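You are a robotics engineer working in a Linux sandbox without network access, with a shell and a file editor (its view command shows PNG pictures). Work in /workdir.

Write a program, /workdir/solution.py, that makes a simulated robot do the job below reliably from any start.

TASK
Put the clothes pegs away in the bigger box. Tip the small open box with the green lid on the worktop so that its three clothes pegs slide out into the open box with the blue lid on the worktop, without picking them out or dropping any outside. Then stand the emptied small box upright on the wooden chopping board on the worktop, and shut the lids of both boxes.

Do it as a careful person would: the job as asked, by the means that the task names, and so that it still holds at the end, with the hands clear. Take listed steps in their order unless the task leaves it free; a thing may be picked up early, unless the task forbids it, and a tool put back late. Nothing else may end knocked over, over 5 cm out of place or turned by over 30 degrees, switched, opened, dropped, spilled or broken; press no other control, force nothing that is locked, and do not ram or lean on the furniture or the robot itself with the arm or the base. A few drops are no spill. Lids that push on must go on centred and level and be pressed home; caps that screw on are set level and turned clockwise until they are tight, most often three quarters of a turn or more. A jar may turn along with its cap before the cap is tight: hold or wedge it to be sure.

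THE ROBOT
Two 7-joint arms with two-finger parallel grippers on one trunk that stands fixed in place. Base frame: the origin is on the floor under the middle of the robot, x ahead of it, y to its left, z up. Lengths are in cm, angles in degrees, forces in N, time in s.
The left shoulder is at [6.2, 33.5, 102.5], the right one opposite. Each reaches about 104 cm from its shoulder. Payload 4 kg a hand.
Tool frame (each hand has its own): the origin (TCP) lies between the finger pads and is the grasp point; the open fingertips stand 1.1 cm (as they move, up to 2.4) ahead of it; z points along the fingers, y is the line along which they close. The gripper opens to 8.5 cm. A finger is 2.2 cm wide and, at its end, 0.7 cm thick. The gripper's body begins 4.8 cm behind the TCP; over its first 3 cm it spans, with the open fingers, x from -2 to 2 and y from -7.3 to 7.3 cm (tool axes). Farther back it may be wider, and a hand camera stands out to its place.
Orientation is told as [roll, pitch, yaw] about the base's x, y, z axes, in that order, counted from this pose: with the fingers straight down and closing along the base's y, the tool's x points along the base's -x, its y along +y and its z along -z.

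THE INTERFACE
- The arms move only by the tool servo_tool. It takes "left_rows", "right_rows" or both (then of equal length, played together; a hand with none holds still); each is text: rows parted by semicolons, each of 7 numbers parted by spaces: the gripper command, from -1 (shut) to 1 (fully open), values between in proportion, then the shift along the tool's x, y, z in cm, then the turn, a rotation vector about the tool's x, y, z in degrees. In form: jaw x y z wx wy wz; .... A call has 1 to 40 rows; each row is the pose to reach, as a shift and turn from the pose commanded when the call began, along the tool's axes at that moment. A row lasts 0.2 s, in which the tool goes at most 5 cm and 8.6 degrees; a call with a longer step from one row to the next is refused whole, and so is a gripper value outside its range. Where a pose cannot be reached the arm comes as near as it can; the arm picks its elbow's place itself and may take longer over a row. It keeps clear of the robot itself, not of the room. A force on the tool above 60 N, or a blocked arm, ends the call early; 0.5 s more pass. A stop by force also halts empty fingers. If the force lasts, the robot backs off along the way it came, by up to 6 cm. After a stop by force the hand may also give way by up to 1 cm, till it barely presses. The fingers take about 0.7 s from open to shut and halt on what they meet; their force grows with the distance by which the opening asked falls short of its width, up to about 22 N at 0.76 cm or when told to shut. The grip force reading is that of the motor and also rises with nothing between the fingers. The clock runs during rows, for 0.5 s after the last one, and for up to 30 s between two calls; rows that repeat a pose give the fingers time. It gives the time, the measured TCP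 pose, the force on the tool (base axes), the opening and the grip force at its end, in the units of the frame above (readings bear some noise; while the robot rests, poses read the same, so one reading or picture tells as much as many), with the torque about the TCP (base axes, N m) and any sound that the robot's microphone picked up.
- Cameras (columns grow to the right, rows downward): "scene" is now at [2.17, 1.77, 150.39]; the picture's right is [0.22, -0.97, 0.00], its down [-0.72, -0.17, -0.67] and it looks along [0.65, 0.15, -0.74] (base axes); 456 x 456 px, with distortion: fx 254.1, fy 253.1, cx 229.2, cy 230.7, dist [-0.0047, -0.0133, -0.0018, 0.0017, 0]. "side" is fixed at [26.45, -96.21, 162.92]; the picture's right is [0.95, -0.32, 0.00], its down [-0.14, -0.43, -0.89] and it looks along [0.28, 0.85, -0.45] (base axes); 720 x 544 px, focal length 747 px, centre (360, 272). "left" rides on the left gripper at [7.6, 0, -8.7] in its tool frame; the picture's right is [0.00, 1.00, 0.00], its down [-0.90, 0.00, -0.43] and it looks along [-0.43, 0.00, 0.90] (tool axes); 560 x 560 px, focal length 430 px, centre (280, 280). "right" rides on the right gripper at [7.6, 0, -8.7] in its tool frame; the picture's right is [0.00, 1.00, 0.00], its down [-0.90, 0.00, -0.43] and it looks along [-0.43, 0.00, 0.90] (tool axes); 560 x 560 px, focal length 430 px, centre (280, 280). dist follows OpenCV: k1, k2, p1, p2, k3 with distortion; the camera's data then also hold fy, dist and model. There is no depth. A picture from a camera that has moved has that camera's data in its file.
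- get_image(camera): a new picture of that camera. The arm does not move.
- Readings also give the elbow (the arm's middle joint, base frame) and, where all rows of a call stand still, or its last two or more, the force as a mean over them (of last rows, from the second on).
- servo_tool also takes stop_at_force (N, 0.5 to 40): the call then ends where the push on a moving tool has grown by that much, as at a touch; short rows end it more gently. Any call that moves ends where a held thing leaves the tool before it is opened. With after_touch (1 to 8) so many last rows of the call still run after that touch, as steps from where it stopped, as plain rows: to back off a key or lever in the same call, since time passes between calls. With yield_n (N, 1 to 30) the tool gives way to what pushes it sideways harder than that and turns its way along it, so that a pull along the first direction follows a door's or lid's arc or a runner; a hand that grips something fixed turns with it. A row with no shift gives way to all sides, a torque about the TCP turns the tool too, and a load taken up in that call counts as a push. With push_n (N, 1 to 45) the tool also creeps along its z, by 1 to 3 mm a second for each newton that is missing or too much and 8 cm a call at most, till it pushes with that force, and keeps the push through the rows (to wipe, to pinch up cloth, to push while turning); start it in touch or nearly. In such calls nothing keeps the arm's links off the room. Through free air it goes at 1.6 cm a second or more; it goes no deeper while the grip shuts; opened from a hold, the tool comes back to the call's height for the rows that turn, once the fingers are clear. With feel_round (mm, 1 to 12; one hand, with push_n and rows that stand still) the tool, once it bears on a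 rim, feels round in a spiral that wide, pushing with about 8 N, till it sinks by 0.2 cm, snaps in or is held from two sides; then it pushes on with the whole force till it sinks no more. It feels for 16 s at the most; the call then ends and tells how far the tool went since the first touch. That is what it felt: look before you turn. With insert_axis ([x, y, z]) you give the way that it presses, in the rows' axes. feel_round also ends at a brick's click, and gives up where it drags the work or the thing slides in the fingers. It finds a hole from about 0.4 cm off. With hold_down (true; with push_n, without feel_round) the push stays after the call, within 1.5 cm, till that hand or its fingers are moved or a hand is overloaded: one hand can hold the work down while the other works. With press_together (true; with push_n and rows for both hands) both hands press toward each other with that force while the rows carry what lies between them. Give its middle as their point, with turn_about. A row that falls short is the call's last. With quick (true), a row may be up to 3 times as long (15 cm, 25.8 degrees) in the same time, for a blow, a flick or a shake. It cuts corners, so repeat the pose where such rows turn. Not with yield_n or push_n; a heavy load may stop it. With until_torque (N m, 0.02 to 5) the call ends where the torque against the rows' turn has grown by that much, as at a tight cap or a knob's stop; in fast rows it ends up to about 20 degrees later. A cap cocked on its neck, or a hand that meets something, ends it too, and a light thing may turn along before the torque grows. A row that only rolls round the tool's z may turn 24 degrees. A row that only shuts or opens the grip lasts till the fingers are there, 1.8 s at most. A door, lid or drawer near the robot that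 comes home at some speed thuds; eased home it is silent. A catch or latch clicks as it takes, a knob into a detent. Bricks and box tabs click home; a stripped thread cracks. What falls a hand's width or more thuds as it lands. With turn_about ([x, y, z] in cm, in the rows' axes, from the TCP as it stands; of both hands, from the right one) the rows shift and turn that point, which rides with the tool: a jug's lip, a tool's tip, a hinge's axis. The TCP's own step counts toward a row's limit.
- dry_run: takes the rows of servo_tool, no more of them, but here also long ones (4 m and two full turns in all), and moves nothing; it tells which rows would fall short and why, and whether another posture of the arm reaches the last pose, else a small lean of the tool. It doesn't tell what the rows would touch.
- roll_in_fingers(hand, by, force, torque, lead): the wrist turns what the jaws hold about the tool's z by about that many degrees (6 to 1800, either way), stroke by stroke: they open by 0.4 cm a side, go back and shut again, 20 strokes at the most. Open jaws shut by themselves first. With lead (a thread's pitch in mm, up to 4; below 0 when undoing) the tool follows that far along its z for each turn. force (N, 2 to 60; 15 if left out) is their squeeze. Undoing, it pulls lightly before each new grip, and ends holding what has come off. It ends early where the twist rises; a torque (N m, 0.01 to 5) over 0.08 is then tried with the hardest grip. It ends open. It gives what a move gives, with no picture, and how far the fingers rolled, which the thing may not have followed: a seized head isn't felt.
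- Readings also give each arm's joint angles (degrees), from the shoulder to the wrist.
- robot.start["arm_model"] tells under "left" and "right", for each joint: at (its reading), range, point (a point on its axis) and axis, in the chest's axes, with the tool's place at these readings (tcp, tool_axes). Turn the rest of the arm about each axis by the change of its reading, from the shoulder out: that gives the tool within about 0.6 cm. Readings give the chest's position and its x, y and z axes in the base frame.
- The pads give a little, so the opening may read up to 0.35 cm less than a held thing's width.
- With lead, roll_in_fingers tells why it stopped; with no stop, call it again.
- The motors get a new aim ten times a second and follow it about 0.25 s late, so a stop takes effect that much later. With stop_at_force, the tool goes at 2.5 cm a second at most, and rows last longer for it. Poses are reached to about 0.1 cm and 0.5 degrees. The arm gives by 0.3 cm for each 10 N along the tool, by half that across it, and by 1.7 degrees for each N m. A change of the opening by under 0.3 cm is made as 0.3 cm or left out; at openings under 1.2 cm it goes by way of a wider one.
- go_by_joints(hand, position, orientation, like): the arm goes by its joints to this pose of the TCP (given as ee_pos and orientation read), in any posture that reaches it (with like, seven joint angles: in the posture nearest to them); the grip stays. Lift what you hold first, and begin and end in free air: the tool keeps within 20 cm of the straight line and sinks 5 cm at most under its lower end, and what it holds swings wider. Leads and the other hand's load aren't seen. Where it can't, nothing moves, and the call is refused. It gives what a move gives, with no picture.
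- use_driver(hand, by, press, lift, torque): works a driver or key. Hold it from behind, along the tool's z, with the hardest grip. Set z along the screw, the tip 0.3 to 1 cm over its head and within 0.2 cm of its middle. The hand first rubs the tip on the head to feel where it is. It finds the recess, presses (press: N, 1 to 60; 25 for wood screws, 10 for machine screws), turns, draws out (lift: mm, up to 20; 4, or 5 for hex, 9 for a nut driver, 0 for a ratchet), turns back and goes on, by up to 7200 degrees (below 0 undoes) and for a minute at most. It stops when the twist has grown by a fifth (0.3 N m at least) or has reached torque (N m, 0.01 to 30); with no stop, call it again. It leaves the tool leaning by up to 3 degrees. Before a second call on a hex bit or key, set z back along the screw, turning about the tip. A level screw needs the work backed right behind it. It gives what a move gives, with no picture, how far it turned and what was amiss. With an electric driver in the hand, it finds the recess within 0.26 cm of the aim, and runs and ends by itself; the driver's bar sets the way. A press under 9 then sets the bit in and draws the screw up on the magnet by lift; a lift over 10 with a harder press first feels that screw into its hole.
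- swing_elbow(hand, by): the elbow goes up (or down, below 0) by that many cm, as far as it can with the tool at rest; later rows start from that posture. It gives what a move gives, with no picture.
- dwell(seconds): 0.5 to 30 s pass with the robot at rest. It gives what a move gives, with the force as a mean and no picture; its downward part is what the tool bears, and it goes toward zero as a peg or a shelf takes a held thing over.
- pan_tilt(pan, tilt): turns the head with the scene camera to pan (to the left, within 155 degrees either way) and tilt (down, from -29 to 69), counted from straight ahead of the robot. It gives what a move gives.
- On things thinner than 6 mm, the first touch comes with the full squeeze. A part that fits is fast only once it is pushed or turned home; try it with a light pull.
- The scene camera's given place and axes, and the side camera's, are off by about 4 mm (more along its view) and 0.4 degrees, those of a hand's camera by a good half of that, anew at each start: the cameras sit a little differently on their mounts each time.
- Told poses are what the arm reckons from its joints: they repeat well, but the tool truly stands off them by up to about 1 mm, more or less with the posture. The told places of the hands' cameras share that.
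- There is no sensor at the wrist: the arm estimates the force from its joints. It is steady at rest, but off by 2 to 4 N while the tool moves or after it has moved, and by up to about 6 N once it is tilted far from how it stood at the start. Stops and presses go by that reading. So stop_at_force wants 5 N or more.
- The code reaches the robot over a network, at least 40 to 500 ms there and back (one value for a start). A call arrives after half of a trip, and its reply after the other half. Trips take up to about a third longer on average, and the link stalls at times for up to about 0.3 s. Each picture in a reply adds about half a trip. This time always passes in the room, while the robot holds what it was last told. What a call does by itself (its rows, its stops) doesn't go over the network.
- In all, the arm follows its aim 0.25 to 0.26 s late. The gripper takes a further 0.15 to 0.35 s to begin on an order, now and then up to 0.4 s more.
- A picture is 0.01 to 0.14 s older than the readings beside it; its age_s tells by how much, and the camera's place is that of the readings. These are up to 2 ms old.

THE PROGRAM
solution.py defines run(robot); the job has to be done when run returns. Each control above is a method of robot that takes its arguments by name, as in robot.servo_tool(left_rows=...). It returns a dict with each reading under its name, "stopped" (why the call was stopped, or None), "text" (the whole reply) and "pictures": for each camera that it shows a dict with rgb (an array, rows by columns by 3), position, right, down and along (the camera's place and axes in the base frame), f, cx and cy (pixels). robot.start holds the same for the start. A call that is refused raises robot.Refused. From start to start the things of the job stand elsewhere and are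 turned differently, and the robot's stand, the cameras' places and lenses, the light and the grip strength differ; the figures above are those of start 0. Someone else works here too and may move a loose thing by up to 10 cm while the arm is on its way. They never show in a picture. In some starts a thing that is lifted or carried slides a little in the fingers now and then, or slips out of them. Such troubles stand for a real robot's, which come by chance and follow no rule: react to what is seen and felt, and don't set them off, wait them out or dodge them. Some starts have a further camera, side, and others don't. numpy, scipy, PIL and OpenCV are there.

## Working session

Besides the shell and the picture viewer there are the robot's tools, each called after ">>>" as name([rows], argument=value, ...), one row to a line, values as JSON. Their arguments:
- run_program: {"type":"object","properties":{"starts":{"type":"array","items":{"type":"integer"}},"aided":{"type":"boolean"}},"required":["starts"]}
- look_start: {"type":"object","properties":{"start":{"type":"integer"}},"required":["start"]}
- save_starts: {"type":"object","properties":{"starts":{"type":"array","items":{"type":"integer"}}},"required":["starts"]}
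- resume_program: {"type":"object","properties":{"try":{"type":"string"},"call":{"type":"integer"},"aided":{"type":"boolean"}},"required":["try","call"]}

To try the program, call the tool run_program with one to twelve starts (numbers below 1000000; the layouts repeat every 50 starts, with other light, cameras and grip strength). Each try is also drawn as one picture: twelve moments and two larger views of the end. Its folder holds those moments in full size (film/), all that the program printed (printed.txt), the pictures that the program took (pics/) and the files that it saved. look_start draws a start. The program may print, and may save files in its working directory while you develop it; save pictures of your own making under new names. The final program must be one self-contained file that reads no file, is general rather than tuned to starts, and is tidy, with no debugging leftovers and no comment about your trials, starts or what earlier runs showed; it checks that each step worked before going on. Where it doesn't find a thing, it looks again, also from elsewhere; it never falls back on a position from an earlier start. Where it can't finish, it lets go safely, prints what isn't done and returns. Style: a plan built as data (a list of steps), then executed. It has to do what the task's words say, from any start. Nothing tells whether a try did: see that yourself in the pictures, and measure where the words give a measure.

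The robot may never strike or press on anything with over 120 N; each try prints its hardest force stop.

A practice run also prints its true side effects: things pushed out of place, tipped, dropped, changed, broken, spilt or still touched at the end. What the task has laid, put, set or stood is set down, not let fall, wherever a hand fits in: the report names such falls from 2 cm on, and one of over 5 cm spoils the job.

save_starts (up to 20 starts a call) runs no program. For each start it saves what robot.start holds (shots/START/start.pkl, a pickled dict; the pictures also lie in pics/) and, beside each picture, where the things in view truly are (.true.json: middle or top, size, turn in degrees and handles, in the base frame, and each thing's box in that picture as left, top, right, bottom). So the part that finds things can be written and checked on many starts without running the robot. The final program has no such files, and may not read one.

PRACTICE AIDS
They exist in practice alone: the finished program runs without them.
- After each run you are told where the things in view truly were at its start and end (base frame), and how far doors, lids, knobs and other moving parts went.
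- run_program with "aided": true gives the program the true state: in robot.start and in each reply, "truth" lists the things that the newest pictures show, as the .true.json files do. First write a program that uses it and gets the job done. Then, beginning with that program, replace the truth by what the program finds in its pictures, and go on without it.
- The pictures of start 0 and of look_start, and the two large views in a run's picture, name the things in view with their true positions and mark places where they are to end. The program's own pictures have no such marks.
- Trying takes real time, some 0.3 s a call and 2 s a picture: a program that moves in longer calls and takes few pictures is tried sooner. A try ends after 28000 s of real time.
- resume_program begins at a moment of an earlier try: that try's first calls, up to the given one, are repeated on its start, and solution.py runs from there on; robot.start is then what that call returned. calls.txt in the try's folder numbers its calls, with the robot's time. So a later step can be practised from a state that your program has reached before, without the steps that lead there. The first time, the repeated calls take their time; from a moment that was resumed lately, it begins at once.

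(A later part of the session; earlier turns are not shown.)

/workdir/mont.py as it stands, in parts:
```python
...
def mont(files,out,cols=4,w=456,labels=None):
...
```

>>> run_program(starts=[21,22,23,24,25,26,27,28], aided=true)

```text
start 21: the program ran to its end; ended at 217 s after 138 calls; force stops 0; side effects: none; picture: runs/018_start21/film.png
truly, at the start (base frame, cm): snack box middle [57.0, 0.0, 94.2], turned 0.0 degrees; lunch box middle [70.1, -22.4, 95.0], turned -83.0 degrees; clothes peg middle [57.0, 2.0, 92.9], turned 0.0 degrees; clothes peg middle [57.0, 0.0, 92.9], turned 0.0 degrees; clothes peg middle [57.0, -2.0, 92.9], turned 0.0 degrees; bamboo chopping board middle [55.1, 33.2, 92.6], turned 95.0 degrees; snack box lid middle [57.0, 5.9, 100.4], turned to 115.0 degrees (shut 0.0, open 115.0); lunch box lid middle [78.7, -21.3, 103.7], turned to 115.0 degrees (shut 0.0, open 115.0); clothes peg jaw middle [57.0, 2.0, 93.8], turned to -0.0 degrees (shut 0.0, open 13.0); clothes peg jaw middle [57.0, 0.0, 93.8], turned to -0.0 degrees (shut 0.0, open 13.0); clothes peg jaw middle [57.0, -2.0, 93.8], turned to -0.0 degrees (shut 0.0, open 13.0)
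truly, at the end (base frame, cm): snack box middle [55.6, 32.7, 95.5], turned 43.0 degrees; lunch box middle [69.7, -22.5, 95.0], turned -83.0 degrees; clothes peg middle [69.5, -27.4, 92.9], turned 2.0 degrees; clothes peg middle [69.2, -23.6, 92.9], turned 2.0 degrees; clothes peg middle [68.3, -18.0, 92.9], turned 1.0 degrees; bamboo chopping board middle [55.1, 33.2, 92.6], turned 95.0 degrees; snack box lid middle [55.7, 32.6, 98.1], turned to -0.0 degrees (shut 0.0, open 115.0); lunch box lid middle [69.5, -22.5, 98.3], turned to -0.0 degrees (shut 0.0, open 115.0)
truly, parts that move: snack box lid turns from 0 (shut) to 115 (open) degrees: 115 at the start, -0 to 115 on the way, -0 at the end; lunch box lid turns from 0 (shut) to 115 (open) degrees: 115 at the start, -0 to 115 on the way, -0 at the end; clothes peg jaw turns from 0 (shut) to 13 (open) degrees: -0 at the start, -0 to -0 on the way, -0 at the end; clothes peg jaw turns from 0 (shut) to 13 (open) degrees: -0 at the start, -0 to -0 on the way, -0 at the end; clothes peg jaw turns from 0 (shut) to 13 (open) degrees: -0 at the start, -0 to -0 on the way, -0 at the end; clothes peg jaw turns from 0 (shut) to 13 (open) degrees: -0 at the start, -0 to -0 on the way, -0 at the end; bowl cupboard drawer slides from 0 (shut) to 410 (open) mm: 0 at the start, 0 to 0 on the way, 0 at the end; front right hob knob turns from 0 (shut) to 240 (open) degrees: -0 at the start, -0 to -0 on the way, -0 at the end
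The pegs are in the lunch box, the small box stands on the board and both lids are shut.
time 214.8 calls 138

start 22: the program ran to its end; ended at 390 s after 228 calls; force stops 0; side effects: none; picture: runs/018_start22/film.png
truly, at the start (base frame, cm): snack box middle [52.0, 5.0, 94.2], turned 0.0 degrees; lunch box middle [69.4, -0.8, 95.0], turned 30.0 degrees; clothes peg middle [52.0, 7.0, 92.9], turned 0.0 degrees; clothes peg middle [52.0, 5.0, 92.9], turned 0.0 degrees; clothes peg middle [52.0, 3.0, 92.9], turned 0.0 degrees; bamboo chopping board middle [54.3, 38.6, 92.6], turned 157.0 degrees; snack box lid middle [52.0, 10.9, 100.4], turned to 115.0 degrees (shut 0.0, open 115.0); lunch box lid middle [65.1, 6.8, 103.7], turned to 115.0 degrees (shut 0.0, open 115.0); clothes peg jaw middle [52.0, 3.0, 93.8], turned to -0.0 degrees (shut 0.0, open 13.0); clothes peg jaw middle [52.0, 7.0, 93.8], turned to -0.0 degrees (shut 0.0, open 13.0); clothes peg jaw middle [52.0, 5.0, 93.8], turned to -0.0 degrees (shut 0.0, open 13.0); sticky note middle [64.0, 1.5, 150.5], turned -90.0 degrees
truly, at the end (base frame, cm): snack box middle [55.1, 11.7, 94.2], turned 30.0 degrees; lunch box middle [69.4, -0.8, 95.0], turned 30.0 degrees; clothes peg middle [70.0, -5.9, 92.9], turned 30.0 degrees; clothes peg middle [68.0, -3.6, 93.5], turned 39.0 degrees; clothes peg middle [68.5, -0.8, 93.5], turned 46.0 degrees; bamboo chopping board middle [54.3, 38.6, 92.6], turned 157.0 degrees; snack box lid middle [52.2, 16.8, 100.4], turned to 115.0 degrees (shut 0.0, open 115.0); lunch box lid middle [65.1, 6.8, 103.7], turned to 115.0 degrees (shut 0.0, open 115.0)
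truly, parts that move: snack box lid turns from 0 (shut) to 115 (open) degrees: 115 at the start, 114.6 to 115 on the way, 115 at the end; lunch box lid turns from 0 (shut) to 115 (open) degrees: 115 at the start, 115 to 115 on the way, 115 at the end; clothes peg jaw turns from 0 (shut) to 13 (open) degrees: -0 at the start, -0 to -0 on the way, -0 at the end; clothes peg jaw turns from 0 (shut) to 13 (open) degrees: -0 at the start, -0 to -0 on the way, -0 at the end; clothes peg jaw turns from 0 (shut) to 13 (open) degrees: -0 at the start, -0 to -0 on the way, -0 at the end; bowl cupboard drawer slides from 0 (shut) to 410 (open) mm: 0 at the start, 0 to 0 on the way, 0 at the end; front right hob knob turns from 0 (shut) to 240 (open) degrees: -0 at the start, -0 to -0 on the way, -0 at the end; food box cupboard drawer slides from 0 (shut) to 410 (open) mm: 0 at the start, 0 to 0 on the way, 0 at the end
stand the small box on the board: the chopping board is not to be seen
stand the small box on the board: the chopping board is not to be seen
stand the small box on the board: the chopping board is not to be seen
stand the small box on the board: the chopping board is not to be seen
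stand the small box on the board: the chopping board is not to be seen
stand the small box on the board: the chopping board is not to be seen
Not done: stand the small box on the board; shut the small box; shut the lunch box; take the hands away and check.
time 389.8 calls 228

start 23: the program ran to its end; ended at 300 s after 144 calls; force stops 0; side effects: none; picture: runs/018_start23/film.png
truly, at the start (base frame, cm): snack box middle [52.0, 0.0, 94.2], turned 0.0 degrees; lunch box middle [64.1, -18.5, 95.0], turned 27.0 degrees; clothes peg middle [52.0, 2.0, 92.9], turned 0.0 degrees; clothes peg middle [52.0, 0.0, 92.9], turned 0.0 degrees; clothes peg middle [52.0, -2.0, 92.9], turned 0.0 degrees; bamboo chopping board middle [52.9, 35.9, 92.6], turned 173.0 degrees; snack box lid middle [52.0, 5.9, 100.4], turned to 115.0 degrees (shut 0.0, open 115.0); lunch box lid middle [60.1, -10.7, 103.7], turned to 115.0 degrees (shut 0.0, open 115.0); clothes peg jaw middle [52.0, 2.0, 93.8], turned to -0.0 degrees (shut 0.0, open 13.0); clothes peg jaw middle [52.0, 0.0, 93.8], turned to -0.0 degrees (shut 0.0, open 13.0); clothes peg jaw middle [52.0, -2.0, 93.8], turned to -0.0 degrees (shut 0.0, open 13.0)
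truly, at the end (base frame, cm): snack box middle [52.2, 35.9, 95.5], turned 31.0 degrees; lunch box middle [64.1, -18.5, 95.0], turned 27.0 degrees; clothes peg middle [64.1, -22.2, 93.5], turned 48.0 degrees; clothes peg middle [63.6, -20.9, 93.5], turned 48.0 degrees; clothes peg middle [62.3, -19.3, 93.5], turned 47.0 degrees; bamboo chopping board middle [52.9, 35.9, 92.6], turned 173.0 degrees; snack box lid middle [52.3, 35.8, 98.1], turned to -0.0 degrees (shut 0.0, open 115.0); lunch box lid middle [64.2, -18.7, 98.3], turned to -0.0 degrees (shut 0.0, open 115.0)
truly, parts that move: snack box lid turns from 0 (shut) to 115 (open) degrees: 115 at the start, -0 to 115 on the way, -0 at the end; lunch box lid turns from 0 (shut) to 115 (open) degrees: 115 at the start, -0 to 115 on the way, -0 at the end; clothes peg jaw turns from 0 (shut) to 13 (open) degrees: -0 at the start, -0 to -0 on the way, -0 at the end; clothes peg jaw turns from 0 (shut) to 13 (open) degrees: -0 at the start, -0 to -0 on the way, -0 at the end; clothes peg jaw turns from 0 (shut) to 13 (open) degrees: -0 at the start, -0 to -0 on the way, -0 at the end; bowl cupboard drawer slides from 0 (shut) to 410 (open) mm: 0 at the start, 0 to 0 on the way, 0 at the end; food box cupboard drawer slides from 0 (shut) to 410 (open) mm: 0 at the start, 0 to 0 on the way, 0 at the end; clothes peg jaw turns from 0 (shut) to 13 (open) degrees: -0 at the start, -0 to -0 on the way, -0 at the end
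The pegs are in the lunch box, the small box stands on the board and both lids are shut.
time 295.0 calls 144

start 24: the program ran to its end; ended at 656 s after 334 calls; force stops 1, the hardest at 63 N; side effects: snack box tipped; picture: runs/018_start24/film.png
truly, at the start (base frame, cm): snack box middle [47.0, 5.0, 94.2], turned 0.0 degrees; lunch box middle [58.3, -30.7, 95.0], turned 82.0 degrees; clothes peg middle [47.0, 7.0, 92.9], turned 0.0 degrees; clothes peg middle [47.0, 5.0, 92.9], turned 0.0 degrees; clothes peg middle [47.0, 3.0, 92.9], turned 0.0 degrees; bamboo chopping board middle [49.0, 36.3, 92.6], turned -175.0 degrees; snack box lid middle [47.0, 10.9, 100.4], turned to 115.0 degrees (shut 0.0, open 115.0); lunch box lid middle [49.7, -29.5, 103.7], turned to 115.0 degrees (shut 0.0, open 115.0); clothes peg jaw middle [47.0, 7.0, 93.8], turned to -0.0 degrees (shut 0.0, open 13.0); clothes peg jaw middle [47.0, 5.0, 93.8], turned to -0.0 degrees (shut 0.0, open 13.0); clothes peg jaw middle [47.0, 3.0, 93.8], turned to -0.0 degrees (shut 0.0, open 13.0); sticky note middle [59.0, 1.5, 150.5], turned -90.0 degrees
truly, at the end (base frame, cm): snack box middle [63.0, 34.8, 97.3], turned -29.0 degrees; lunch box middle [58.4, -30.7, 95.0], turned 82.0 degrees; bamboo chopping board middle [49.0, 36.3, 92.6], turned -175.0 degrees; snack box lid middle [60.2, 29.7, 98.8], turned to 51.0 degrees (shut 0.0, open 115.0); lunch box lid middle [58.5, -30.7, 98.3], turned to -0.0 degrees (shut 0.0, open 115.0); sticky note middle [59.0, 1.5, 150.5], turned -90.0 degrees
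truly, parts that move: snack box lid turns from 0 (shut) to 115 (open) degrees: 115 at the start, 51 to 115 on the way, 51 at the end; lunch box lid turns from 0 (shut) to 115 (open) degrees: 115 at the start, -0 to 115 on the way, -0 at the end; clothes peg jaw turns from 0 (shut) to 13 (open) degrees: -0 at the start, -0 to -0 on the way, -0 at the end; clothes peg jaw turns from 0 (shut) to 13 (open) degrees: -0 at the start, -0 to -0 on the way, -0 at the end; clothes peg jaw turns from 0 (shut) to 13 (open) degrees: -0 at the start, -0 to -0 on the way, -0 at the end; food box cupboard drawer slides from 0 (shut) to 410 (open) mm: 0 at the start, 0 to 0 on the way, 0 at the end; bowl cupboard drawer slides from 0 (shut) to 410 (open) mm: 0 at the start, 0 to 0 on the way, 0 at the end; clothes peg jaw turns from 0 (shut) to 13 (open) degrees: -0 at the start, -0 to -0 on the way, -0 at the end
shut the small box: the left arm stopped short (stopped in row 23 (left hand): the force on the tool passed its limit at 63 N (the readings are from after the stop); the commanded pose is now the measured one)
shut the small box: the small box is no longer where it was
shut the small box: the small box is no longer where it was
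shut the small box: the small box is no longer where it was
take the small box: the small box is not in the hand
take the small box: the small box is no longer where it was
take the small box: the small box is not in the hand
take the small box: the small box is not in the hand
take the small box: no arm can take the small box and go on with it
take the small box: the fingers missed the rim
take the small box: the fingers missed the rim
take the small box: the fingers missed the rim
take the small box: the fingers missed the rim
take the small box: the fingers missed the rim
Not done: take the small box; stand the small box on the board; take the hands away and check.
time 656.0 calls 334

start 25: the program ran to its end; ended at 233 s after 136 calls; force stops 0; side effects: none; picture: runs/018_start25/film.png
truly, at the start (base frame, cm): snack box middle [57.0, 0.0, 94.2], turned 0.0 degrees; lunch box middle [58.0, -37.1, 95.1], turned -139.0 degrees; clothes peg middle [57.0, 2.0, 92.9], turned 0.0 degrees; clothes peg middle [57.0, 0.0, 92.9], turned 0.0 degrees; clothes peg middle [57.0, -2.0, 92.9], turned 0.0 degrees; bamboo chopping board middle [64.6, 39.0, 92.6], turned -111.0 degrees; snack box lid middle [57.0, 5.9, 100.4], turned to 115.0 degrees (shut 0.0, open 115.0); lunch box lid middle [63.9, -43.6, 103.8], turned to 115.0 degrees (shut 0.0, open 115.0); clothes peg jaw middle [57.0, 2.0, 93.8], turned to -0.0 degrees (shut 0.0, open 13.0); clothes peg jaw middle [57.0, 0.0, 93.8], turned to -0.0 degrees (shut 0.0, open 13.0); clothes peg jaw middle [57.0, -2.0, 93.8], turned to -0.0 degrees (shut 0.0, open 13.0); sticky note middle [68.9, -3.5, 150.5], turned -90.0 degrees
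truly, at the end (base frame, cm): snack box middle [63.7, 38.6, 95.5], turned 44.0 degrees; lunch box middle [57.9, -36.9, 95.1], turned -139.0 degrees; clothes peg middle [54.9, -37.8, 93.0], turned -49.0 degrees; clothes peg middle [57.7, -35.6, 93.0], turned -48.0 degrees; bamboo chopping board middle [64.6, 39.0, 92.6], turned -111.0 degrees; snack box lid middle [63.8, 38.5, 98.1], turned to -0.0 degrees (shut 0.0, open 115.0); lunch box lid middle [57.8, -36.7, 98.4], turned to -0.0 degrees (shut 0.0, open 115.0); red checked tea towel middle [65.8, -63.2, 136.2], its own corners [[65.0, -58.6, 121.7], [64.4, -67.2, 120.7], [66.2, -68.0, 121.2], [65.8, -59.2, 120.5]], 6% lying open; clothes peg jaw middle [55.6, -37.3, 93.0], turned to -0.0 degrees (shut 0.0, open 13.0); clothes peg jaw middle [56.8, -36.2, 93.0], turned to -0.0 degrees (shut 0.0, open 13.0); clothes peg jaw middle [58.3, -35.0, 93.0], turned to -0.0 degrees (shut 0.0, open 13.0)
truly, parts that move: snack box lid turns from 0 (shut) to 115 (open) degrees: 115 at the start, -0 to 115 on the way, -0 at the end; lunch box lid turns from 0 (shut) to 115 (open) degrees: 115 at the start, -0 to 115 on the way, -0 at the end; clothes peg jaw turns from 0 (shut) to 13 (open) degrees: -0 at the start, -0 to -0 on the way, -0 at the end; clothes peg jaw turns from 0 (shut) to 13 (open) degrees: -0 at the start, -0 to -0 on the way, -0 at the end; clothes peg jaw turns from 0 (shut) to 13 (open) degrees: -0 at the start, -0 to -0 on the way, -0 at the end; lid turns from 0 (shut) to 82 (open) degrees: -0 at the start, -0 to -0 on the way, -0 at the end; clothes peg jaw turns from 0 (shut) to 13 (open) degrees: -0 at the start, -0 to -0 on the way, -0 at the end; switch turns from 0 (shut) to 14 (open) degrees: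 0 at the start, 0 to 0 on the way, 0 at the end
The pegs are in the lunch box, the small box stands on the board and both lids are shut.
time 228.9 calls 136

start 26: the program ran to its end; ended at 230 s after 134 calls; force stops 0; side effects: none; picture: runs/018_start26/film.png
truly, at the start (base frame, cm): snack box middle [57.0, 0.0, 94.2], turned 0.0 degrees; lunch box middle [68.8, -14.3, 95.0], turned -7.0 degrees; clothes peg middle [57.0, 2.0, 92.9], turned 0.0 degrees; clothes peg middle [57.0, 0.0, 92.9], turned 0.0 degrees; clothes peg middle [57.0, -2.0, 92.9], turned 0.0 degrees; bamboo chopping board middle [60.6, 40.0, 92.6], turned -18.0 degrees; snack box lid middle [57.0, 5.9, 100.4], turned to 115.0 degrees (shut 0.0, open 115.0); lunch box lid middle [69.8, -5.7, 103.7], turned to 115.0 degrees (shut 0.0, open 115.0); clothes peg jaw middle [57.0, -2.0, 93.8], turned to -0.0 degrees (shut 0.0, open 13.0); clothes peg jaw middle [57.0, 0.0, 93.8], turned to -0.0 degrees (shut 0.0, open 13.0); clothes peg jaw middle [57.0, 2.0, 93.8], turned to -0.0 degrees (shut 0.0, open 13.0); sticky note middle [68.9, -3.5, 150.5], turned -90.0 degrees
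truly, at the end (base frame, cm): snack box middle [60.1, 39.7, 95.5], turned 58.0 degrees; lunch box middle [68.8, -14.3, 95.0], turned -7.0 degrees; clothes peg middle [65.7, -17.4, 92.9], turned -15.0 degrees; clothes peg middle [66.1, -16.0, 92.9], turned -11.0 degrees; bamboo chopping board middle [60.6, 40.0, 92.6], turned -18.0 degrees; snack box lid middle [60.2, 39.6, 98.1], turned to -0.0 degrees (shut 0.0, open 115.0); lunch box lid middle [68.8, -14.5, 98.3], turned to -0.0 degrees (shut 0.0, open 115.0)
truly, parts that move: snack box lid turns from 0 (shut) to 115 (open) degrees: 115 at the start, -0 to 115 on the way, -0 at the end; lunch box lid turns from 0 (shut) to 115 (open) degrees: 115 at the start, -0 to 115 on the way, -0 at the end; clothes peg jaw turns from 0 (shut) to 13 (open) degrees: -0 at the start, -0 to -0 on the way, -0 at the end; clothes peg jaw turns from 0 (shut) to 13 (open) degrees: -0 at the start, -0 to -0 on the way, -0 at the end; clothes peg jaw turns from 0 (shut) to 13 (open) degrees: -0 at the start, -0 to -0 on the way, -0 at the end; front right hob knob turns from 0 (shut) to 240 (open) degrees: -0 at the start, -0 to -0 on the way, -0 at the end; back right hob knob turns from 0 (shut) to 240 (open) degrees: -0 at the start, -0 to -0 on the way, -0 at the end; bowl cupboard drawer slides from 0 (shut) to 410 (open) mm: 0 at the start, 0 to 0 on the way, 0 at the end
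The pegs are in the lunch box, the small box stands on the board and both lids are shut.
time 226.9 calls 134

start 27: the program ran to its end; ended at 302 s after 151 calls; force stops 0; side effects: none; picture: runs/018_start27/film.png
truly, at the start (base frame, cm): snack box middle [47.0, 0.0, 94.2], turned 0.0 degrees; lunch box middle [59.3, -37.0, 95.1], turned -36.0 degrees; clothes peg middle [47.0, 2.0, 92.9], turned 0.0 degrees; clothes peg middle [47.0, 0.0, 92.9], turned 0.0 degrees; clothes peg middle [47.0, -2.0, 92.9], turned 0.0 degrees; bamboo chopping board middle [50.0, 39.0, 92.6], turned -85.0 degrees; snack box lid middle [47.0, 5.9, 100.4], turned to 115.0 degrees (shut 0.0, open 115.0); lunch box lid middle [64.6, -29.8, 103.7], turned to 115.0 degrees (shut 0.0, open 115.0); clothes peg jaw middle [47.0, 2.0, 93.8], turned to -0.0 degrees (shut 0.0, open 13.0); clothes peg jaw middle [47.0, 0.0, 93.8], turned to -0.0 degrees (shut 0.0, open 13.0); clothes peg jaw middle [47.0, -2.0, 93.8], turned to -0.0 degrees (shut 0.0, open 13.0); sticky note middle [58.9, -3.5, 150.5], turned -90.0 degrees
truly, at the end (base frame, cm): snack box middle [49.2, 38.2, 95.5], turned 60.0 degrees; lunch box middle [59.3, -37.1, 95.1], turned -37.0 degrees; clothes peg middle [54.3, -38.6, 93.0], turned -40.0 degrees; clothes peg middle [55.7, -37.0, 93.0], turned -40.0 degrees; clothes peg middle [56.2, -34.3, 93.0], turned -37.0 degrees; bamboo chopping board middle [50.0, 39.0, 92.6], turned -85.0 degrees; snack box lid middle [49.4, 38.2, 98.1], turned to -0.0 degrees (shut 0.0, open 115.0); lunch box lid middle [59.1, -37.2, 98.4], turned to -0.0 degrees (shut 0.0, open 115.0); red checked tea towel middle [55.8, -63.2, 136.2], its own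 corners [[55.0, -58.6, 121.7], [54.4, -67.2, 120.7], [56.2, -68.0, 121.2], [55.8, -59.2, 120.5]], 6% lying open; clothes peg jaw middle [54.9, -38.0, 93.0], turned to -0.0 degrees (shut 0.0, open 13.0); sticky note middle [58.9, -3.5, 150.5], turned -90.0 degrees; clothes peg jaw middle [56.7, -33.7, 93.0], turned to -0.0 degrees (shut 0.0, open 13.0)
truly, parts that move: snack box lid turns from 0 (shut) to 115 (open) degrees: 115 at the start, -0 to 115 on the way, -0 at the end; lunch box lid turns from 0 (shut) to 115 (open) degrees: 115 at the start, -0 to 115 on the way, -0 at the end; clothes peg jaw turns from 0 (shut) to 13 (open) degrees: -0 at the start, -0 to -0 on the way, -0 at the end; clothes peg jaw turns from 0 (shut) to 13 (open) degrees: -0 at the start, -0 to -0 on the way, -0 at the end; clothes peg jaw turns from 0 (shut) to 13 (open) degrees: -0 at the start, -0 to -0 on the way, -0 at the end; lid turns from 0 (shut) to 82 (open) degrees: -0 at the start, -0 to -0 on the way, -0 at the end; front right hob knob turns from 0 (shut) to 240 (open) degrees: -0 at the start, -0 to -0 on the way, -0 at the end; back right hob knob turns from 0 (shut) to 240 (open) degrees: -0 at the start, -0 to -0 on the way, -0 at the end
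The pegs are in the lunch box, the small box stands on the board and both lids are shut.
time 295.7 calls 151

start 28: the program ran to its end; ended at 228 s after 150 calls; force stops 0; side effects: none; picture: runs/018_start28/film.png
truly, at the start (base frame, cm): snack box middle [52.0, 0.0, 94.2], turned 0.0 degrees; lunch box middle [61.2, -22.6, 95.0], turned -124.0 degrees; clothes peg middle [52.0, 2.0, 92.9], turned 0.0 degrees; clothes peg middle [52.0, 0.0, 92.9], turned 0.0 degrees; clothes peg middle [52.0, -2.0, 92.9], turned 0.0 degrees; bamboo chopping board middle [55.7, 39.8, 92.6], turned -77.0 degrees; snack box lid middle [52.0, 5.9, 100.4], turned to 115.0 degrees (shut 0.0, open 115.0); lunch box lid middle [68.5, -27.4, 103.7], turned to 115.0 degrees (shut 0.0, open 115.0); clothes peg jaw middle [52.0, 2.0, 93.8], turned to -0.0 degrees (shut 0.0, open 13.0); clothes peg jaw middle [52.0, 0.0, 93.8], turned to -0.0 degrees (shut 0.0, open 13.0); clothes peg jaw middle [52.0, -2.0, 93.8], turned to -0.0 degrees (shut 0.0, open 13.0)
truly, at the end (base frame, cm): snack box middle [60.3, 38.4, 95.5], turned 62.0 degrees; lunch box middle [60.9, -22.3, 95.0], turned -124.0 degrees; clothes peg middle [60.3, -22.1, 93.5], turned -29.0 degrees; clothes peg middle [60.8, -20.8, 93.5], turned -28.0 degrees; clothes peg middle [61.6, -19.6, 93.5], turned -29.0 degrees; bamboo chopping board middle [55.7, 39.8, 92.6], turned -77.0 degrees; snack box lid middle [60.4, 38.3, 98.1], turned to -0.0 degrees (shut 0.0, open 115.0); lunch box lid middle [60.8, -22.3, 98.3], turned to -0.0 degrees (shut 0.0, open 115.0); sticky note middle [63.9, -3.5, 150.5], turned -90.0 degrees
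truly, parts that move: snack box lid turns from 0 (shut) to 115 (open) degrees: 115 at the start, -0 to 115 on the way, -0 at the end; lunch box lid turns from 0 (shut) to 115 (open) degrees: 115 at the start, -0 to 115 on the way, -0 at the end; clothes peg jaw turns from 0 (shut) to 13 (open) degrees: -0 at the start, -0 to -0 on the way, -0 at the end; clothes peg jaw turns from 0 (shut) to 13 (open) degrees: -0 at the start, -0 to -0 on the way, -0 at the end; clothes peg jaw turns from 0 (shut) to 13 (open) degrees: -0 at the start, -0 to -0 on the way, -0 at the end; lid turns from 0 (shut) to 82 (open) degrees: -0 at the start, -0 to -0 on the way, -0 at the end; front right hob knob turns from 0 (shut) to 240 (open) degrees: -0 at the start, -0 to -0 on the way, -0 at the end; bowl cupboard drawer slides from 0 (shut) to 410 (open) mm: 0 at the start, 0 to 0 on the way, 0 at the end
shut the small box: the small box is no longer where it was
The pegs are in the lunch box, the small box stands on the board and both lids are shut.
time 225.8 calls 150
```

```bash
cd /workdir; python3 summ.py 018
```

```text
018_start21 grip/box:l c5.7 y0 p23 | lunch box c5.3 (1, 0, 4, 1.3) | [35]thud | board c0.6 | [46]grip[-0.5 -0.  -0.6][0.  1.5 0. ] | reach/green lid:r c0.4 y35 p18 | reach/green lid:l c0.1 y-60 p62 | [104]click | reach/blue lid:r c7.0 y-0 p40 | [126]click maxerr [0.4 0.3 1.1 1.2]
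018_start22 grip/box:l c3.4 y-0 p23 | [27]grip[-0.4 -0.  -0.6][-0.   1.8 -0. ] | [28]grip[-0.4 -0.  -0.7][-0.1  1.8  0. ] | lunch box c3.4 (1, 30, 4, 3.2) | [33]grip[-0.4 -0.  -0.7][-0.2  2.1  0. ] | [35]thud | [37]grip[-0.5 -0.  -0.9][-0.5  2.6  0. ] | 
   !![66] SETBACK the chopping board is not to be seen
   | 
   !![96] SETBACK the chopping board is not to be seen
   | 
   !![127] SETBACK the chopping board is not to be seen
   | 
   !![157] SETBACK the chopping board is not to be seen
   | 
   !![187] SETBACK the chopping board is not to be seen
   | 
   !![217] SETBACK the chopping board is not to be seen
   | [218]grip[-0.5 -0.  -0.7][-0.5  2.6  0. ] | board c0.1 maxerr [0.4 0.1 0.4 0.6]
018_start23 grip/box:r c5.3 y0 p23 | lunch box c6.7 (1, 30, 22, 2.7) | [47]ELBOW | [58]grip[-0.3 -0.  -0.7][-0.   0.4 -0. ] | [65]grip[-0.3 -0.  -0.8][ 0.   0.5 -0. ] | reach/green lid:l c1.2 y-6 p52 | reach/green lid:l c0.0 y60 p62 | [104]click | reach/blue lid:r c0.0 y-15 p62 | [133]click maxerr [0.3 0.3 1.6 1.5]
018_start24 move/rim:r c1.5 y-180 p90 | grip/box:l c6.7 y30 p23 | [53]grip[-0.4  0.1 -1.4][-0.5  3.5 -0. ] | [54]grip[-0.4  0.1 -1.6][-0.6  3.3 -0. ] | lunch box c6.4 (-1, -90, 4, 2.4) | [65]grip[-0.3  0.1 -1.7][-0.5  3.4 -0. ] | [67]thud | [69]grip[-0.3  0.1 -1.7][-0.4  3.4 -0. ] | [73]grip[-0.3  0.1 -1.8][-0.3  3.5 -0. ] | board c1.2 | [83]grip[-0.4  0.1 -1.7][-0.3  3.8 -0. ] | [106]MOVED | 
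   ??[106] locate False small [49.1 32.5 93.3] 120.5 lid 116.1 ERR [ 2.7 -4. ] -140.5 lid 1.1 tilt 90 2.1s
   | reach/green lid:l c0.4 y-50 p18 | 
   ??[113] locate True small [49.1 32.3 93.3] 117.2 lid 115.3 ERR [ 2.7 -4.2] -143.8 lid 0.3 tilt 90 0.7s
   | [118]F11 | 
   !![119] SETBACK the left arm stopped short (stopped in row 23 (left hand): the force on the tool passed its limit at 63 N (the readings are from after the sto
   | reach/green lid:l c0.4 y-54 p18 | [126]MOVED | 
   ??[126] locate False small [49.8 30.9 93.3] 90.3 lid 26.0 ERR [-2.9 -7.8] -161.7 lid -89.0 tilt 90 1.9s
   | 
   !![126] SETBACK the small box is no longer where it was
   | reach/green lid:l c0.0 y-75 p62 | [133]MOVED | 
   ??[133] locate False small [54.6 31.3 93.3] 90.2 lid 94.5 ERR [ 1.9 -7.4] -161.8 lid -20.5 tilt 90 1.9s
   | 
   !![133] SETBACK the small box is no longer where it was
   | reach/green lid:r c0.4 y89 p20 | 
   ??[142] locate True small [54.5 30.8 93.3] 87.7 lid 94.8 ERR [ 1.8 -7.9] -164.3 lid -20.2 tilt 90 2.1s
   | [152]MOVED | 
   ??[152] locate False small [50.8 28.7 93.3] 139.8 lid 29.3 ERR [-7. -7.8] 179.8 lid -85.7 tilt 145 1.8s
   | reach/green lid:l c0.0 y-75 p62 | [161]MOVED | 
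   ??[161] locate False small [52. 30.3 93.3] 133.5 lid 0.3 ERR [-5.8 -6.2] 173.5 lid -114.7 tilt 145 1.8s
   | 
   !![161] SETBACK the small box is no longer where it was
   | reach/green lid:l c0.0 y-60 p62 | 
   ??[166] locate True small [52.6 30.6 93.3] 129.7 lid -6.2 ERR [-5.2 -5.9] 169.7 lid -121.2 tilt 145 1.9s
   | [175]MOVED | 
   ??[175] locate False small [51.2 27.5 93.3] 61.2 lid -4.0 ERR [-6.5 -9. ] 101.2 lid -119.0 tilt 145 1.8s
   | reach/blue lid:r c0.0 y30 p62 | [189]click | 
   ??[199] locate True small [51.2 27.6 93.3] 61.4 lid -4.0 ERR [-6.5 -8.9] 101.4 lid -119.0 tilt 145 1.6s
   | grip/box:r c0.0 y61 p23 | 
   ??[208] locate True small [50.6 28. 93.3] 60.9 lid -1.3 ERR [-7.1 -8.5] 100.9 lid -116.3 tilt 145 1.7s
   | 
   ??[213] locate True small [50.7 27.9 93.3] 62.7 lid -5.9 ERR [-7. -8.6] 102.7 lid -120.9 tilt 145 1.8s
   | [223]MOVED | 
   ??[223] locate False small [50.1 29. 93.3] 137.3 lid 16.7 ERR [-7.7 -8.2] -179.7 lid -98.3 tilt 145 1.9s
   | 
   !![223] SETBACK the small box is not in the hand
   | grip/box:l c0.0 y-43 p23 | [233]MOVED | 
   ??[233] locate False small [52.1 31. 93.3] 136.2 lid -6.1 ERR [-5.7 -6.2] 179.2 lid -121.1 tilt 145 1.8s
   | 
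   !![233] SETBACK the small box is no longer where it was
   | grip/box:l c0.0 y-44 p23 | 
   ??[239] locate True small [51.8 30.8 93.3] 136.4 lid -2.8 ERR [-6. -6.4] 179.4 lid -117.8 tilt 145 1.8s
   | 
   ??[244] locate True small [51.8 30.8 93.3] 136.3 lid -4.1 ERR [-6. -6.4] 179.3 lid -119.1 tilt 145 1.8s
   | [254]MOVED | 
   ??[254] locate False small [56.2 33.4 93.3] 145.7 lid 41.4 ERR [-2.9 -4.3] 179.7 lid -9.6 tilt 90 1.9s
   | 
   !![254] SETBACK the small box is not in the hand
   | grip/box:l c0.0 y-34 p23 | 
   ??[261] locate True small [56.4 33.7 93.3] 145.5 lid 42.3 ERR [-2.7 -4. ] 179.5 lid -8.7 tilt 90 1.7s
   | 
   ??[266] locate True small [55.7 32.3 93.3] 145.5 lid 41.1 ERR [-3.4 -5.4] 179.5 lid -9.9 tilt 90 1.6s
   | [276]MOVED | 
   ??[276] locate False small [59.6 28.7 93.3] 151.8 lid 40.0 ERR [-3.4 -6.1] -179.2 lid -11.0 tilt 90 1.8s
   | 
   !![276] SETBACK the small box is not in the hand
   | 
   !![276] SETBACK no arm can take the small box and go on with it
   | 
   ??[281] locate True small [56.6 23.4 92. ] -28.6 lid 141.2 ERR [ -6.4 -11.4] 0.4 lid 90.2 tilt 90 1.4s
   | move/rim:l c1.4 y-119 p90 | 
   ??[288] locate True small [56.6 23.2 92. ] -29.1 lid 141.5 ERR [ -6.4 -11.6] -0.1 lid 90.5 tilt 90 1.7s
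   | 
   !![293] SETBACK the fingers missed the rim
   | move/rim:l c1.4 y-119 p90 | 
   ??[298] locate True small [56.6 23.1 92. ] -28.8 lid 141.8 ERR [ -6.4 -11.7] 0.2 lid 90.8 tilt 90 1.7s
   | 
   !![303] SETBACK the fingers missed the rim
   | move/rim:l c1.4 y-119 p90 | 
   ??[308] locate True small [56.6 23.1 92. ] -28.9 lid 141.8 ERR [ -6.4 -11.7] 0.1 lid 90.8 tilt 90 1.7s
   | 
   !![313] SETBACK the fingers missed the rim
   | move/rim:l c1.4 y-119 p90 | 
   ??[318] locate True small [56.6 23.1 92. ] -28.7 lid 141.9 ERR [ -6.4 -11.7] 0.3 lid 90.9 tilt 90 1.7s
   | 
   !![323] SETBACK the fingers missed the rim
   | move/rim:l c1.4 y-119 p90 | 
   ??[328] locate True small [56.6 23. 92. ] -28.8 lid 142.0 ERR [ -6.4 -11.8] 0.2 lid 91.0 tilt 90 1.7s
   | 
   !![333] SETBACK the fingers missed the rim
   maxerr [  7.7  11.8 179.8 121.2]
018_start25 grip/box:l c5.4 y0 p23 | lunch box c5.1 (1, -50, 4, 1.5) | [37]thud | board c0.6 | [53]grip[-0.1 -0.  -0.7][0.2 0.6 0. ] | reach/green lid:r c0.4 y36 p18 | reach/green lid:l c0.0 y-15 p62 | [101]click | reach/blue lid:r c4.9 y-45 p50 | [123]click maxerr [0.4 0.4 0.7 1.7]
018_start26 grip/box:l c4.6 y0 p23 | [29]grip[-0.4 -0.  -0.6][0.3 1.8 0. ] | lunch box c4.5 (1, -10, 4, 2.3) | [36]thud | [42]grip[-0.5 -0.  -0.5][-0.1  2.   0. ] | board c0.9 | [47]grip[-0.5 -0.  -0.8][-0.1  2.3  0. ] | reach/green lid:r c0.4 y51 p18 | [79]ELBOW | reach/green lid:l c0.0 y-60 p62 | [97]click | reach/blue lid:r c0.4 y0 p62 | [123]click maxerr [0.2 0.2 1.3 1.3]
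018_start27 grip/box:l c4.8 y-0 p23 | [32]grip[-0.1 -0.  -0.7][0.6 0.8 0. ] | lunch box c4.4 (1, -40, 4, 2.7) | [45]thud | [54]grip[-0.  -0.  -0.8][0.6 0.6 0. ] | board c0.9 | [64]grip[-0.1 -0.  -0.7][ 0.7  0.  -0. ] | reach/green lid:r c0.4 y51 p18 | reach/green lid:l c0.0 y-60 p62 | [114]click | reach/blue lid:r c2.1 y-45 p40 | [137]click maxerr [0.5 0.5 1.  2.7]
018_start28 grip/box:l c5.4 y1 p23 | lunch box c5.2 (1, -30, 4, 1.3) | [37]thud | [43]grip[-0.7 -0.  -0.3][0.1 1.3 0. ] | board c0.9 | [48]grip[-0.6 -0.  -0.7][-0.1  1.2  0. ] | reach/green lid:r c0.4 y50 p18 | reach/green lid:l c0.0 y-60 p62 | [109]MOVED | 
   !![109] SETBACK the small box is no longer where it was
   | reach/green lid:l c0.1 y-45 p62 | [117]click | reach/blue lid:r c3.9 y15 p50 | [139]click maxerr [0.2 0.2 1.4 0.9]
```

```bash
cd /workdir; grep -a "" runs/018_start24/log.txt | sed -E 's/ +/ /g; s/pegs .*//' | cut -c1-250 | grep -aE '^\[ ?(4[0-9]|5[0-9]|6[0-9]|7[0-9]|8[0-9]|9[0-9]|10[0-6]) '; ls runs/018_start24/pics | head -60 | tr '\n' ' '; cat mont.py | head -30
```

```text
[ 40 91.5] joints l [ 39.9 1.7 102.3] [ 63.4 38. -23. 99.6 -111.5 -96.8 36.5] dq 2 
[ 40 91.5] way grip the small box left c6.7 yaw 30 pitch 23 0.2s
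[ 41 91.5] pic 13 scene
[ 42 91.5] pic 14 right
[ 43 91.5] pic 15 left
[ 44 91.5] pic 16 side
[ 44 91.5] locate True small [47.4 6. 92. ] -150.8 lid 115.3 ERR [ 0.1 -0. ] -0.8 lid 0.3 tilt 0 0.4s
[ 45 96.2] servo l 5 j1.0 [40.1 1.9 95.4] err [ 0. 0.1 -0. ] F [-1.7 0.4 3.2] w 8.51 [ 63.5 45.1 -22.6 102.9 -109.3 -93.2 27.3] dq 1 
[ 46 96.2] pic 17 scene
[ 47 96.2] pic 18 right
[ 48 96.2] pic 19 left
[ 49 96.2] pic 20 side
[ 49 96.2] locate True small [47.6 6. 92. ] -150.7 lid 115.2 ERR [0.3 0. ] -0.7 lid 0.2 tilt 0 0.4s
[ 50 100.2] servo l 1 j1.0 [40.2 2. 95.4] err [-0. 0.1 -0. ] F [-0.4 0.2 3.3] w 8.51 [ 63.3 45. -22.6 102.9 -109.2 -93.1 27.4] dq 0 
[ 51 103.4] servo l 12 j1.0 [45.1 4.5 94.3] err [ 0. -0.1 0.1] F [ 0.4 -1. 3.1] w 8.51 [ 57.9 44.9 -20.3 106.2 -103.8 -87.6 27.4] dq 0 {'stop_at_force': 12} 
[ 52 105.8] servo l 3 j-1.0 [45. 4.5 94.3] err [-0. -0. 0.] F [ 1.6 -0.8 4.7] w 8.13 [ 57.9 45. -20.3 106.1 -103.9 -87.7 27.7] dq 0 
[ 53 105.8] pic 21 left
[ 53 105.8] grip [-0.4 0.1 -1.4] [-0.5 3.5 -0. ] [ 1. 0.4 -0.4] 
[ 53 105.8] STEP tip the 
[ 54 105.8] pic 22 left
[ 54 105.8] grip [-0.4 0.1 -1.6] [-0.6 3.3 -0. ] [ 1.2 0.5 -0.5] 
[ 55 110.1] servo l 6 j-1.0 [ 45. 4.6 108.3] err [-0.1 0.1 -0. ] F [-1.1 1. 1. ] w 8.13 [ 56.3 29.9 -22.2 99.5 -108.3 -93.1 47.7] dq 1 
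[ 56 112.1] servo l 6 j-1.0 [ 48.5 -1.7 115.3] err [ 0.1 -0. -0. ] F [-0.7 -0.5 1.2] w 8.13 [ 56.8 31.1 -22. 82.8 -104.7 -94.8 64.5] dq 0 
[ 57 114.2] servo l 6 j-1.0 [ 53.7 -12.6 115.3] err [-0. -0. -0.] F [-0.4 1.2 -2.1] w 8.13 [ 57. 38.6 -22.8 69.6 -97.9 -84.9 75.7] dq 0 
[ 58 116.2] servo l 6 j-1.0 [ 52.1 -15.1 115.3] err [-0.1 0. 0. ] F [-1.6 3.4 -1.2] w 8.13 [ 43.6 25.2 -30.1 93.9 -87.2 -54.3 74.9] dq 2 
[ 59 118.3] servo l 6 j-1.0 [ 51.3 -18.1 115.4] err [ 0. -0. 0.1] F [-0.8 2.6 -2.3] w 8.13 [ 24.9 20.5 -33.5 101.1 -62.4 -15.7 68.3] dq 1 
[ 60 120.4] servo l 6 j-1.0 [ 51.5 -21.9 115.3] err [0.1 0. 0. ] F [-0.2 1.5 -1.7] w 8.13 [ 2.7 36.8 -55.2 87.2 -34.6 13.7 70.9] dq 1 
[ 61 122.1] servo l 4 j-1.0 [ 51.4 -23.8 113.3] err [-0. -0. -0.] F [ 0.3 2. -1.9] w 8.13 [ 4.4 47. -55.7 74.5 -28.8 31.8 77. ] dq 1 
[ 61 122.1] carry reach over the lunch box c6.4 (-1, -90, 4, 2.4) 0.4s
[ 62 122.1] pic 23 scene
[ 63 122.1] pic 24 right
[ 64 122.1] pic 25 side
[ 64 122.1] locate True lunch [ 58.2 -31.1 92. ] 82.3 lid 115.4 ERR [-0.1 -0.4] 0.3 lid 0.4 tilt 0 0.2s
[ 65 122.1] pic 26 left
[ 65 122.1] grip [-0.3 0.1 -1.7] [-0.5 3.4 -0. ] [-0.1 -1.3 -0.5] 
[ 66 129.1] servo l 18 j-1.0 [ 52.6 -23.9 109.1] err [-0. 0. 0.] F [ 0.1 0. -0.3] w 8.13 [ 8.4 63.1 -47.2 58.4 -46.9 58.8 26.6] dq 1 
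[ 67 136.1] servo l 31 j-1.0 [ 56.7 -23.9 108. ] err [ 0.1 0. -0. ] F [ 0.9 2.3 -1. ] w 8.13 [ 7.6 74.1 -48.9 56.7 -63. 61.7 -8.3] dq 0 heard: thud
[ 68 141.8] servo l 24 j-1.0 [ 51.4 -23.6 113.2] err [-0.1 0. 0.1] F [ 1.2 1.6 -2.6] w 8.13 [ 2.2 48.6 -58.8 77.5 -32. 28. 81.8] dq 1 
[ 69 141.8] pic 27 left
[ 69 141.8] grip [-0.3 0.1 -1.7] [-0.4 3.4 -0. ] [-0. -1.4 -0.4] 
[ 69 141.8] peg share 0.000
[ 69 141.8] STEP stand the small box on the board
[ 70 141.8] pic 28 scene
[ 71 141.8] pic 29 right
[ 72 141.8] pic 30 side
[ 72 141.8] board [49.4 36.2] 5 ([49.0, 36.3], -175.0) edge 33.25
[ 73 141.8] pic 31 left
[ 73 141.8] grip [-0.3 0.1 -1.8] [-0.3 3.5 -0. ] [-0. -1.5 -0.5] 
[ 74 149.7] servo l 6 j-1.0 [ 50.4 -12.1 113.8] err [ 0. 0. -0.1] F [ 1.4 1.5 -2. ] w 8.13 [-19.3 43.2 -70.9 97. -39.2 19.8 88.8] dq 1 
[ 75 151.7] servo l 6 j-1.0 [ 49.1 1.4 114. ] err [-0. -0.1 0. ] F [ 0. 0.2 -2.8] w 8.13 [-47.4 41.3 -85.9 112.5 -41.1 16.6 91.1] dq 2 
[ 76 153.8] servo l 6 j-1.0 [ 48. 15.1 114. ] err [0.1 0.1 0. ] F [-0.9 0.6 -2.5] w 8.13 [-75.8 41.5 -94.5 120.2 -40.6 23.1 93.2] dq 1 
[ 77 155.8] servo l 6 j-1.0 [ 46.7 28.5 114. ] err [-0.1 0. 0. ] F [-1. 1.6 -1.7] w 8.13 [-98.7 42.8 -95.7 120. -35.4 34.6 93.3] dq 0 
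[ 78 157.9] servo l 6 j-1.0 [ 45.9 39.5 111.8] err [ 0. -0. 0.] F [-1.1 1.1 -1.3] w 8.13 [-108.5 47.1 -89.8 117.1 -30.2 40.5 95.2] dq 1 
[ 79 160.1] servo l 6 j-1.0 [46. 39.6 98.8] err [ 0. -0. 0.] F [-0.7 2.3 -1.5] w 8.13 [-100.6 63.1 -77.4 125.9 -22.5 24.6 106.7] dq 1 
[ 79 160.1] carry to board c1.2 2.6s
[ 80 160.1] pic 32 scene
[ 81 160.1] pic 33 right
[ 82 160.1] pic 34 side
[ 83 160.1] pic 35 left
[ 83 160.1] grip [-0.4 0.1 -1.7] [-0.3 3.8 -0. ] [ 1. -1. -0.4] 
[ 84 164.1] servo l 2 j-1.0 [46. 39.5 96.8] err [0. 0.1 0. ] F [ 0.2 1.4 -1.1] w 8.06 [-98.6 61.4 -74.4 125.9 -22.9 24. 108. ] dq 2 
[ 85 166.5] servo l 8 j-1.0 [46. 39.5 95.8] err [ 0. -0. 0.1] F [-1.9 1.9 -0.1] w 8.06 [-98.2 63. -73.6 126.5 -22.3 22.3 108.7] dq 0 {'stop_at_force': 8} 
[ 86 168.4] servo l 3 j1.0 [46. 39.5 95.8] err [ 0. -0. -0.] F [-0.9 2.9 -2.3] w 8.51 [-98.1 62.8 -73.5 126.4 -22.4 22.5 108.5] dq 0 
[ 87 170.4] servo l 6 j1.0 [42. 43.3 99.7] err [-0.1 0. -0. ] F [-1. 2.2 -2.3] w 8.51 [-108.6 56.9 -76. 122.9 -21. 36.8 105.8] dq 1 
[ 88 171.9] servo l 3 j1.0 [ 42.1 43.3 103.8] err [ 0. -0. -0.] F [-2.2 0.7 -0.9] w 8.51 [-110.9 52.3 -80.4 120.4 -23.2 41.6 102. ] dq 0 
[ 89 171.9] pic 36 scene
[ 90 171.9] pic 37 right
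[ 91 171.9] pic 38 left
[ 92 171.9] pic 39 side
[ 94 178.9] joints l [ 41.2 47.3 116.6] [-115.4 20.4 -63.9 105. -47.5 76.5 97.6] dq 1 
[ 95 181.5] joints l [ 42.1 38. 133. ] [-111.9 -9.2 -43.9 90. -69.1 106.8 91.6] dq 9 
[ 96 181.5] pic 40 scene
[ 97 181.5] pic 41 right
[ 98 181.5] pic 42 left
[ 99 181.5] pic 43 side
[100 187.1] joints l [ 35.9 43.5 127.8] [-79.8 -8.4 -6.4 96.4 -56.4 103.4 99. ] dq 4 
[101 189.6] joints l [ 29.4 47.9 121.3] [-53.6 -7.4 26.3 102.4 -44.2 101.1 107.1] dq 1 
[102 189.6] pic 44 scene
[103 189.6] pic 45 right
[104 189.6] pic 46 left
[105 189.6] pic 47 side
[106 193.9] joints l [ 42. 37.9 133.1] [-53.7 -7.1 2.2 90.6 -61.8 96.4 86.3] dq 3 
[106 193.9] locate False small [49.1 32.5 93.3] 120.5 lid 116.1 ERR [ 2.7 -4. ] -140.5 lid 1.1 tilt 90 2.1s
[106 193.9] STEP shut the small box
000_left.json 000_left.png 000_right.json 000_right.png 000_scene.json 000_scene.png 000_side.json 000_side.png 009_scene.json 009_scene.png 010_right.json 010_right.png 011_left.json 011_left.png 012_side.json 012_side.png 020_scene.json 020_scene.png 021_right.json 021_right.png 022_left.json 022_left.png 023_side.json 023_side.png 035_scene.json 035_scene.png 036_right.json 036_right.png 037_left.json 037_left.png 038_side.json 038_side.png 052_scene.json 052_scene.png 053_right.json 053_right.png 054_left.json 054_left.png 055_side.json 055_side.png 057_scene.json 057_scene.png 058_right.json 058_right.png 059_left.json 059_left.png 060_side.json 060_side.png 065_left.json 065_left.png 066_left.json 066_left.png 076_scene.json 076_scene.png 077_right.json 077_right.png 078_side.json 078_side.png 079_left.json 079_left.png import sys,cv2,numpy as np,os
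def mont(files,out,cols=4,w=456,labels=None):
    ims=[]
    for i,f in enumerate(files):
        im=cv2.imread(f) if isinstance(f,str) else f
        if im is None: im=np.zeros((w,w,3),np.uint8)
        im=cv2.resize(im,(w,int(im.shape[0]*w/im.shape[1])),interpolation=cv2.INTER_AREA if im.shape[1]>w else cv2.INTER_CUBIC)
        cv2.putText(im,labels[i] if labels else str(i),(4,16),0,0.5,(0,255,255),1)
        ims.append(im)
    h=max(i.shape[0] for i in ims)
    ims=[np.pad(i,((0,h-i.shape[0]),(0,0),(0,0))) for i in ims]
    while len(ims)%cols: ims.append(np.zeros_like(ims[0]))
    cv2.imwrite(out,np.vstack([np.hstack(ims[i:i+cols]) for i in range(0,len(ims),cols)]))
if __name__=='__main__':
    mont([f'shots/{s}/pics/000_scene.png' for s in range(12)],'mine/m1.png')
    mont([f'shots/{s}/pics/000_scene.png' for s in range(12,20)],'mine/m2.png',labels=[str(s) for s in range(12,20)])
```

View /workdir/runs/018_start24/film.png

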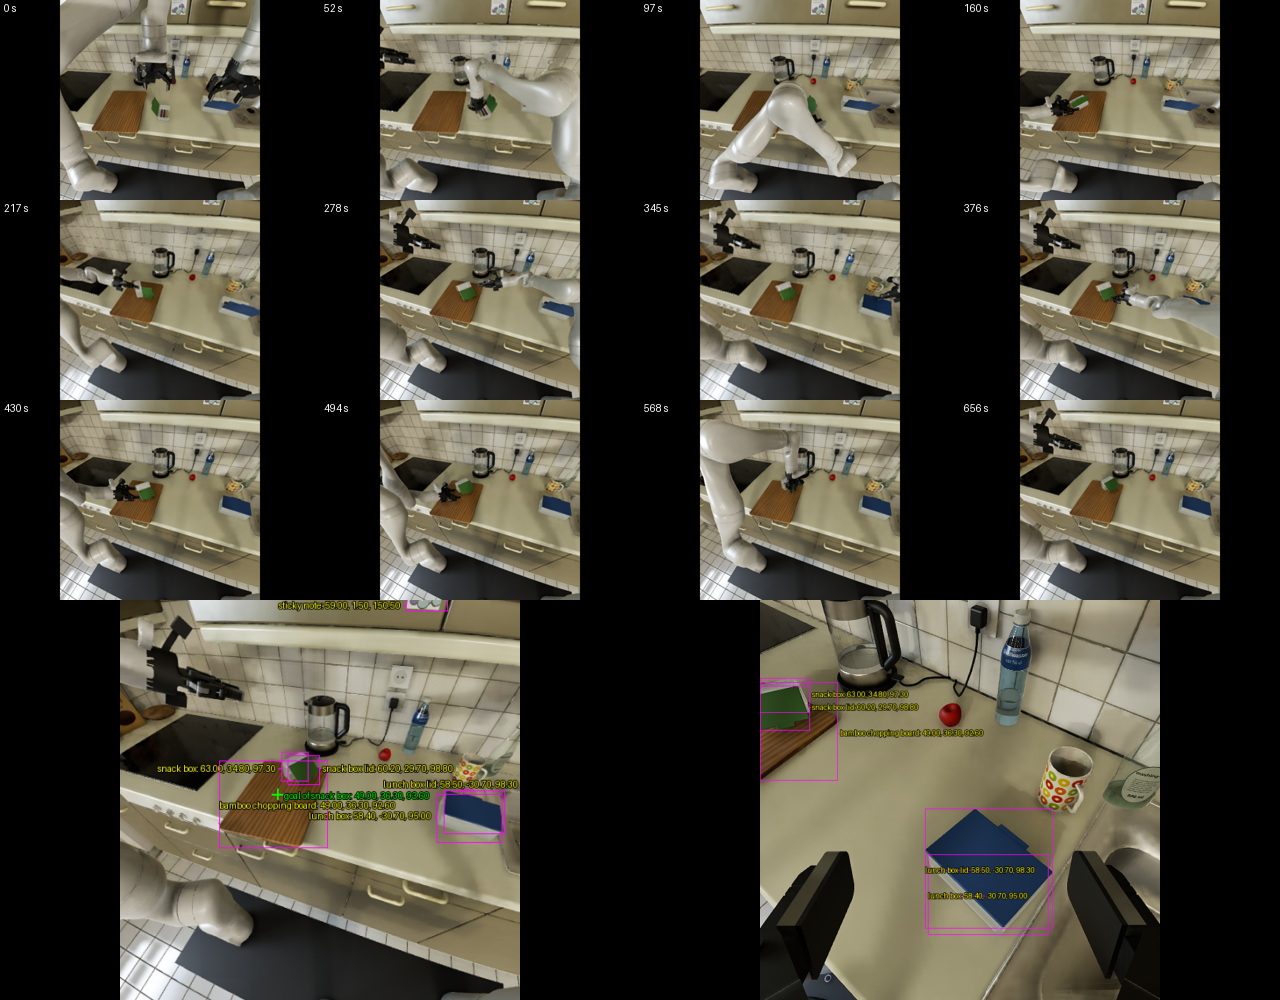

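```bash
cd /workdir; python3 - <<'E'
import glob,cv2
from mont import mont
f=[x for x in sorted(glob.glob('runs/018_start24/pics/*.png')) if '/000_' not in x]
print(len(f),[x[-14:] for x in f[20:40]])
ims=[]
for k in (21,35,38):
    ims.append(cv2.imread(f[k-1]))
for k,(x,y,w) in ((32,(100,180,130)),(36,(100,180,130)),(37,(0,0,560))):
    ims.append(cv2.imread(f[k-1])[y:y+w,x:x+w])
mont(ims,'mine/m.png',3,460,['21','35','38','32','36','37'])
E
```

```text
159 ['s/065_left.png', 's/066_left.png', '/076_scene.png', '/077_right.png', 's/078_side.png', 's/079_left.png', 's/085_left.png', '/086_scene.png', '/087_right.png', 's/088_side.png', 's/089_left.png', '/098_scene.png', '/099_right.png', 's/100_side.png', 's/101_left.png', '/108_scene.png', '/109_right.png', 's/110_left.png', 's/111_side.png', '/116_scene.png']
```

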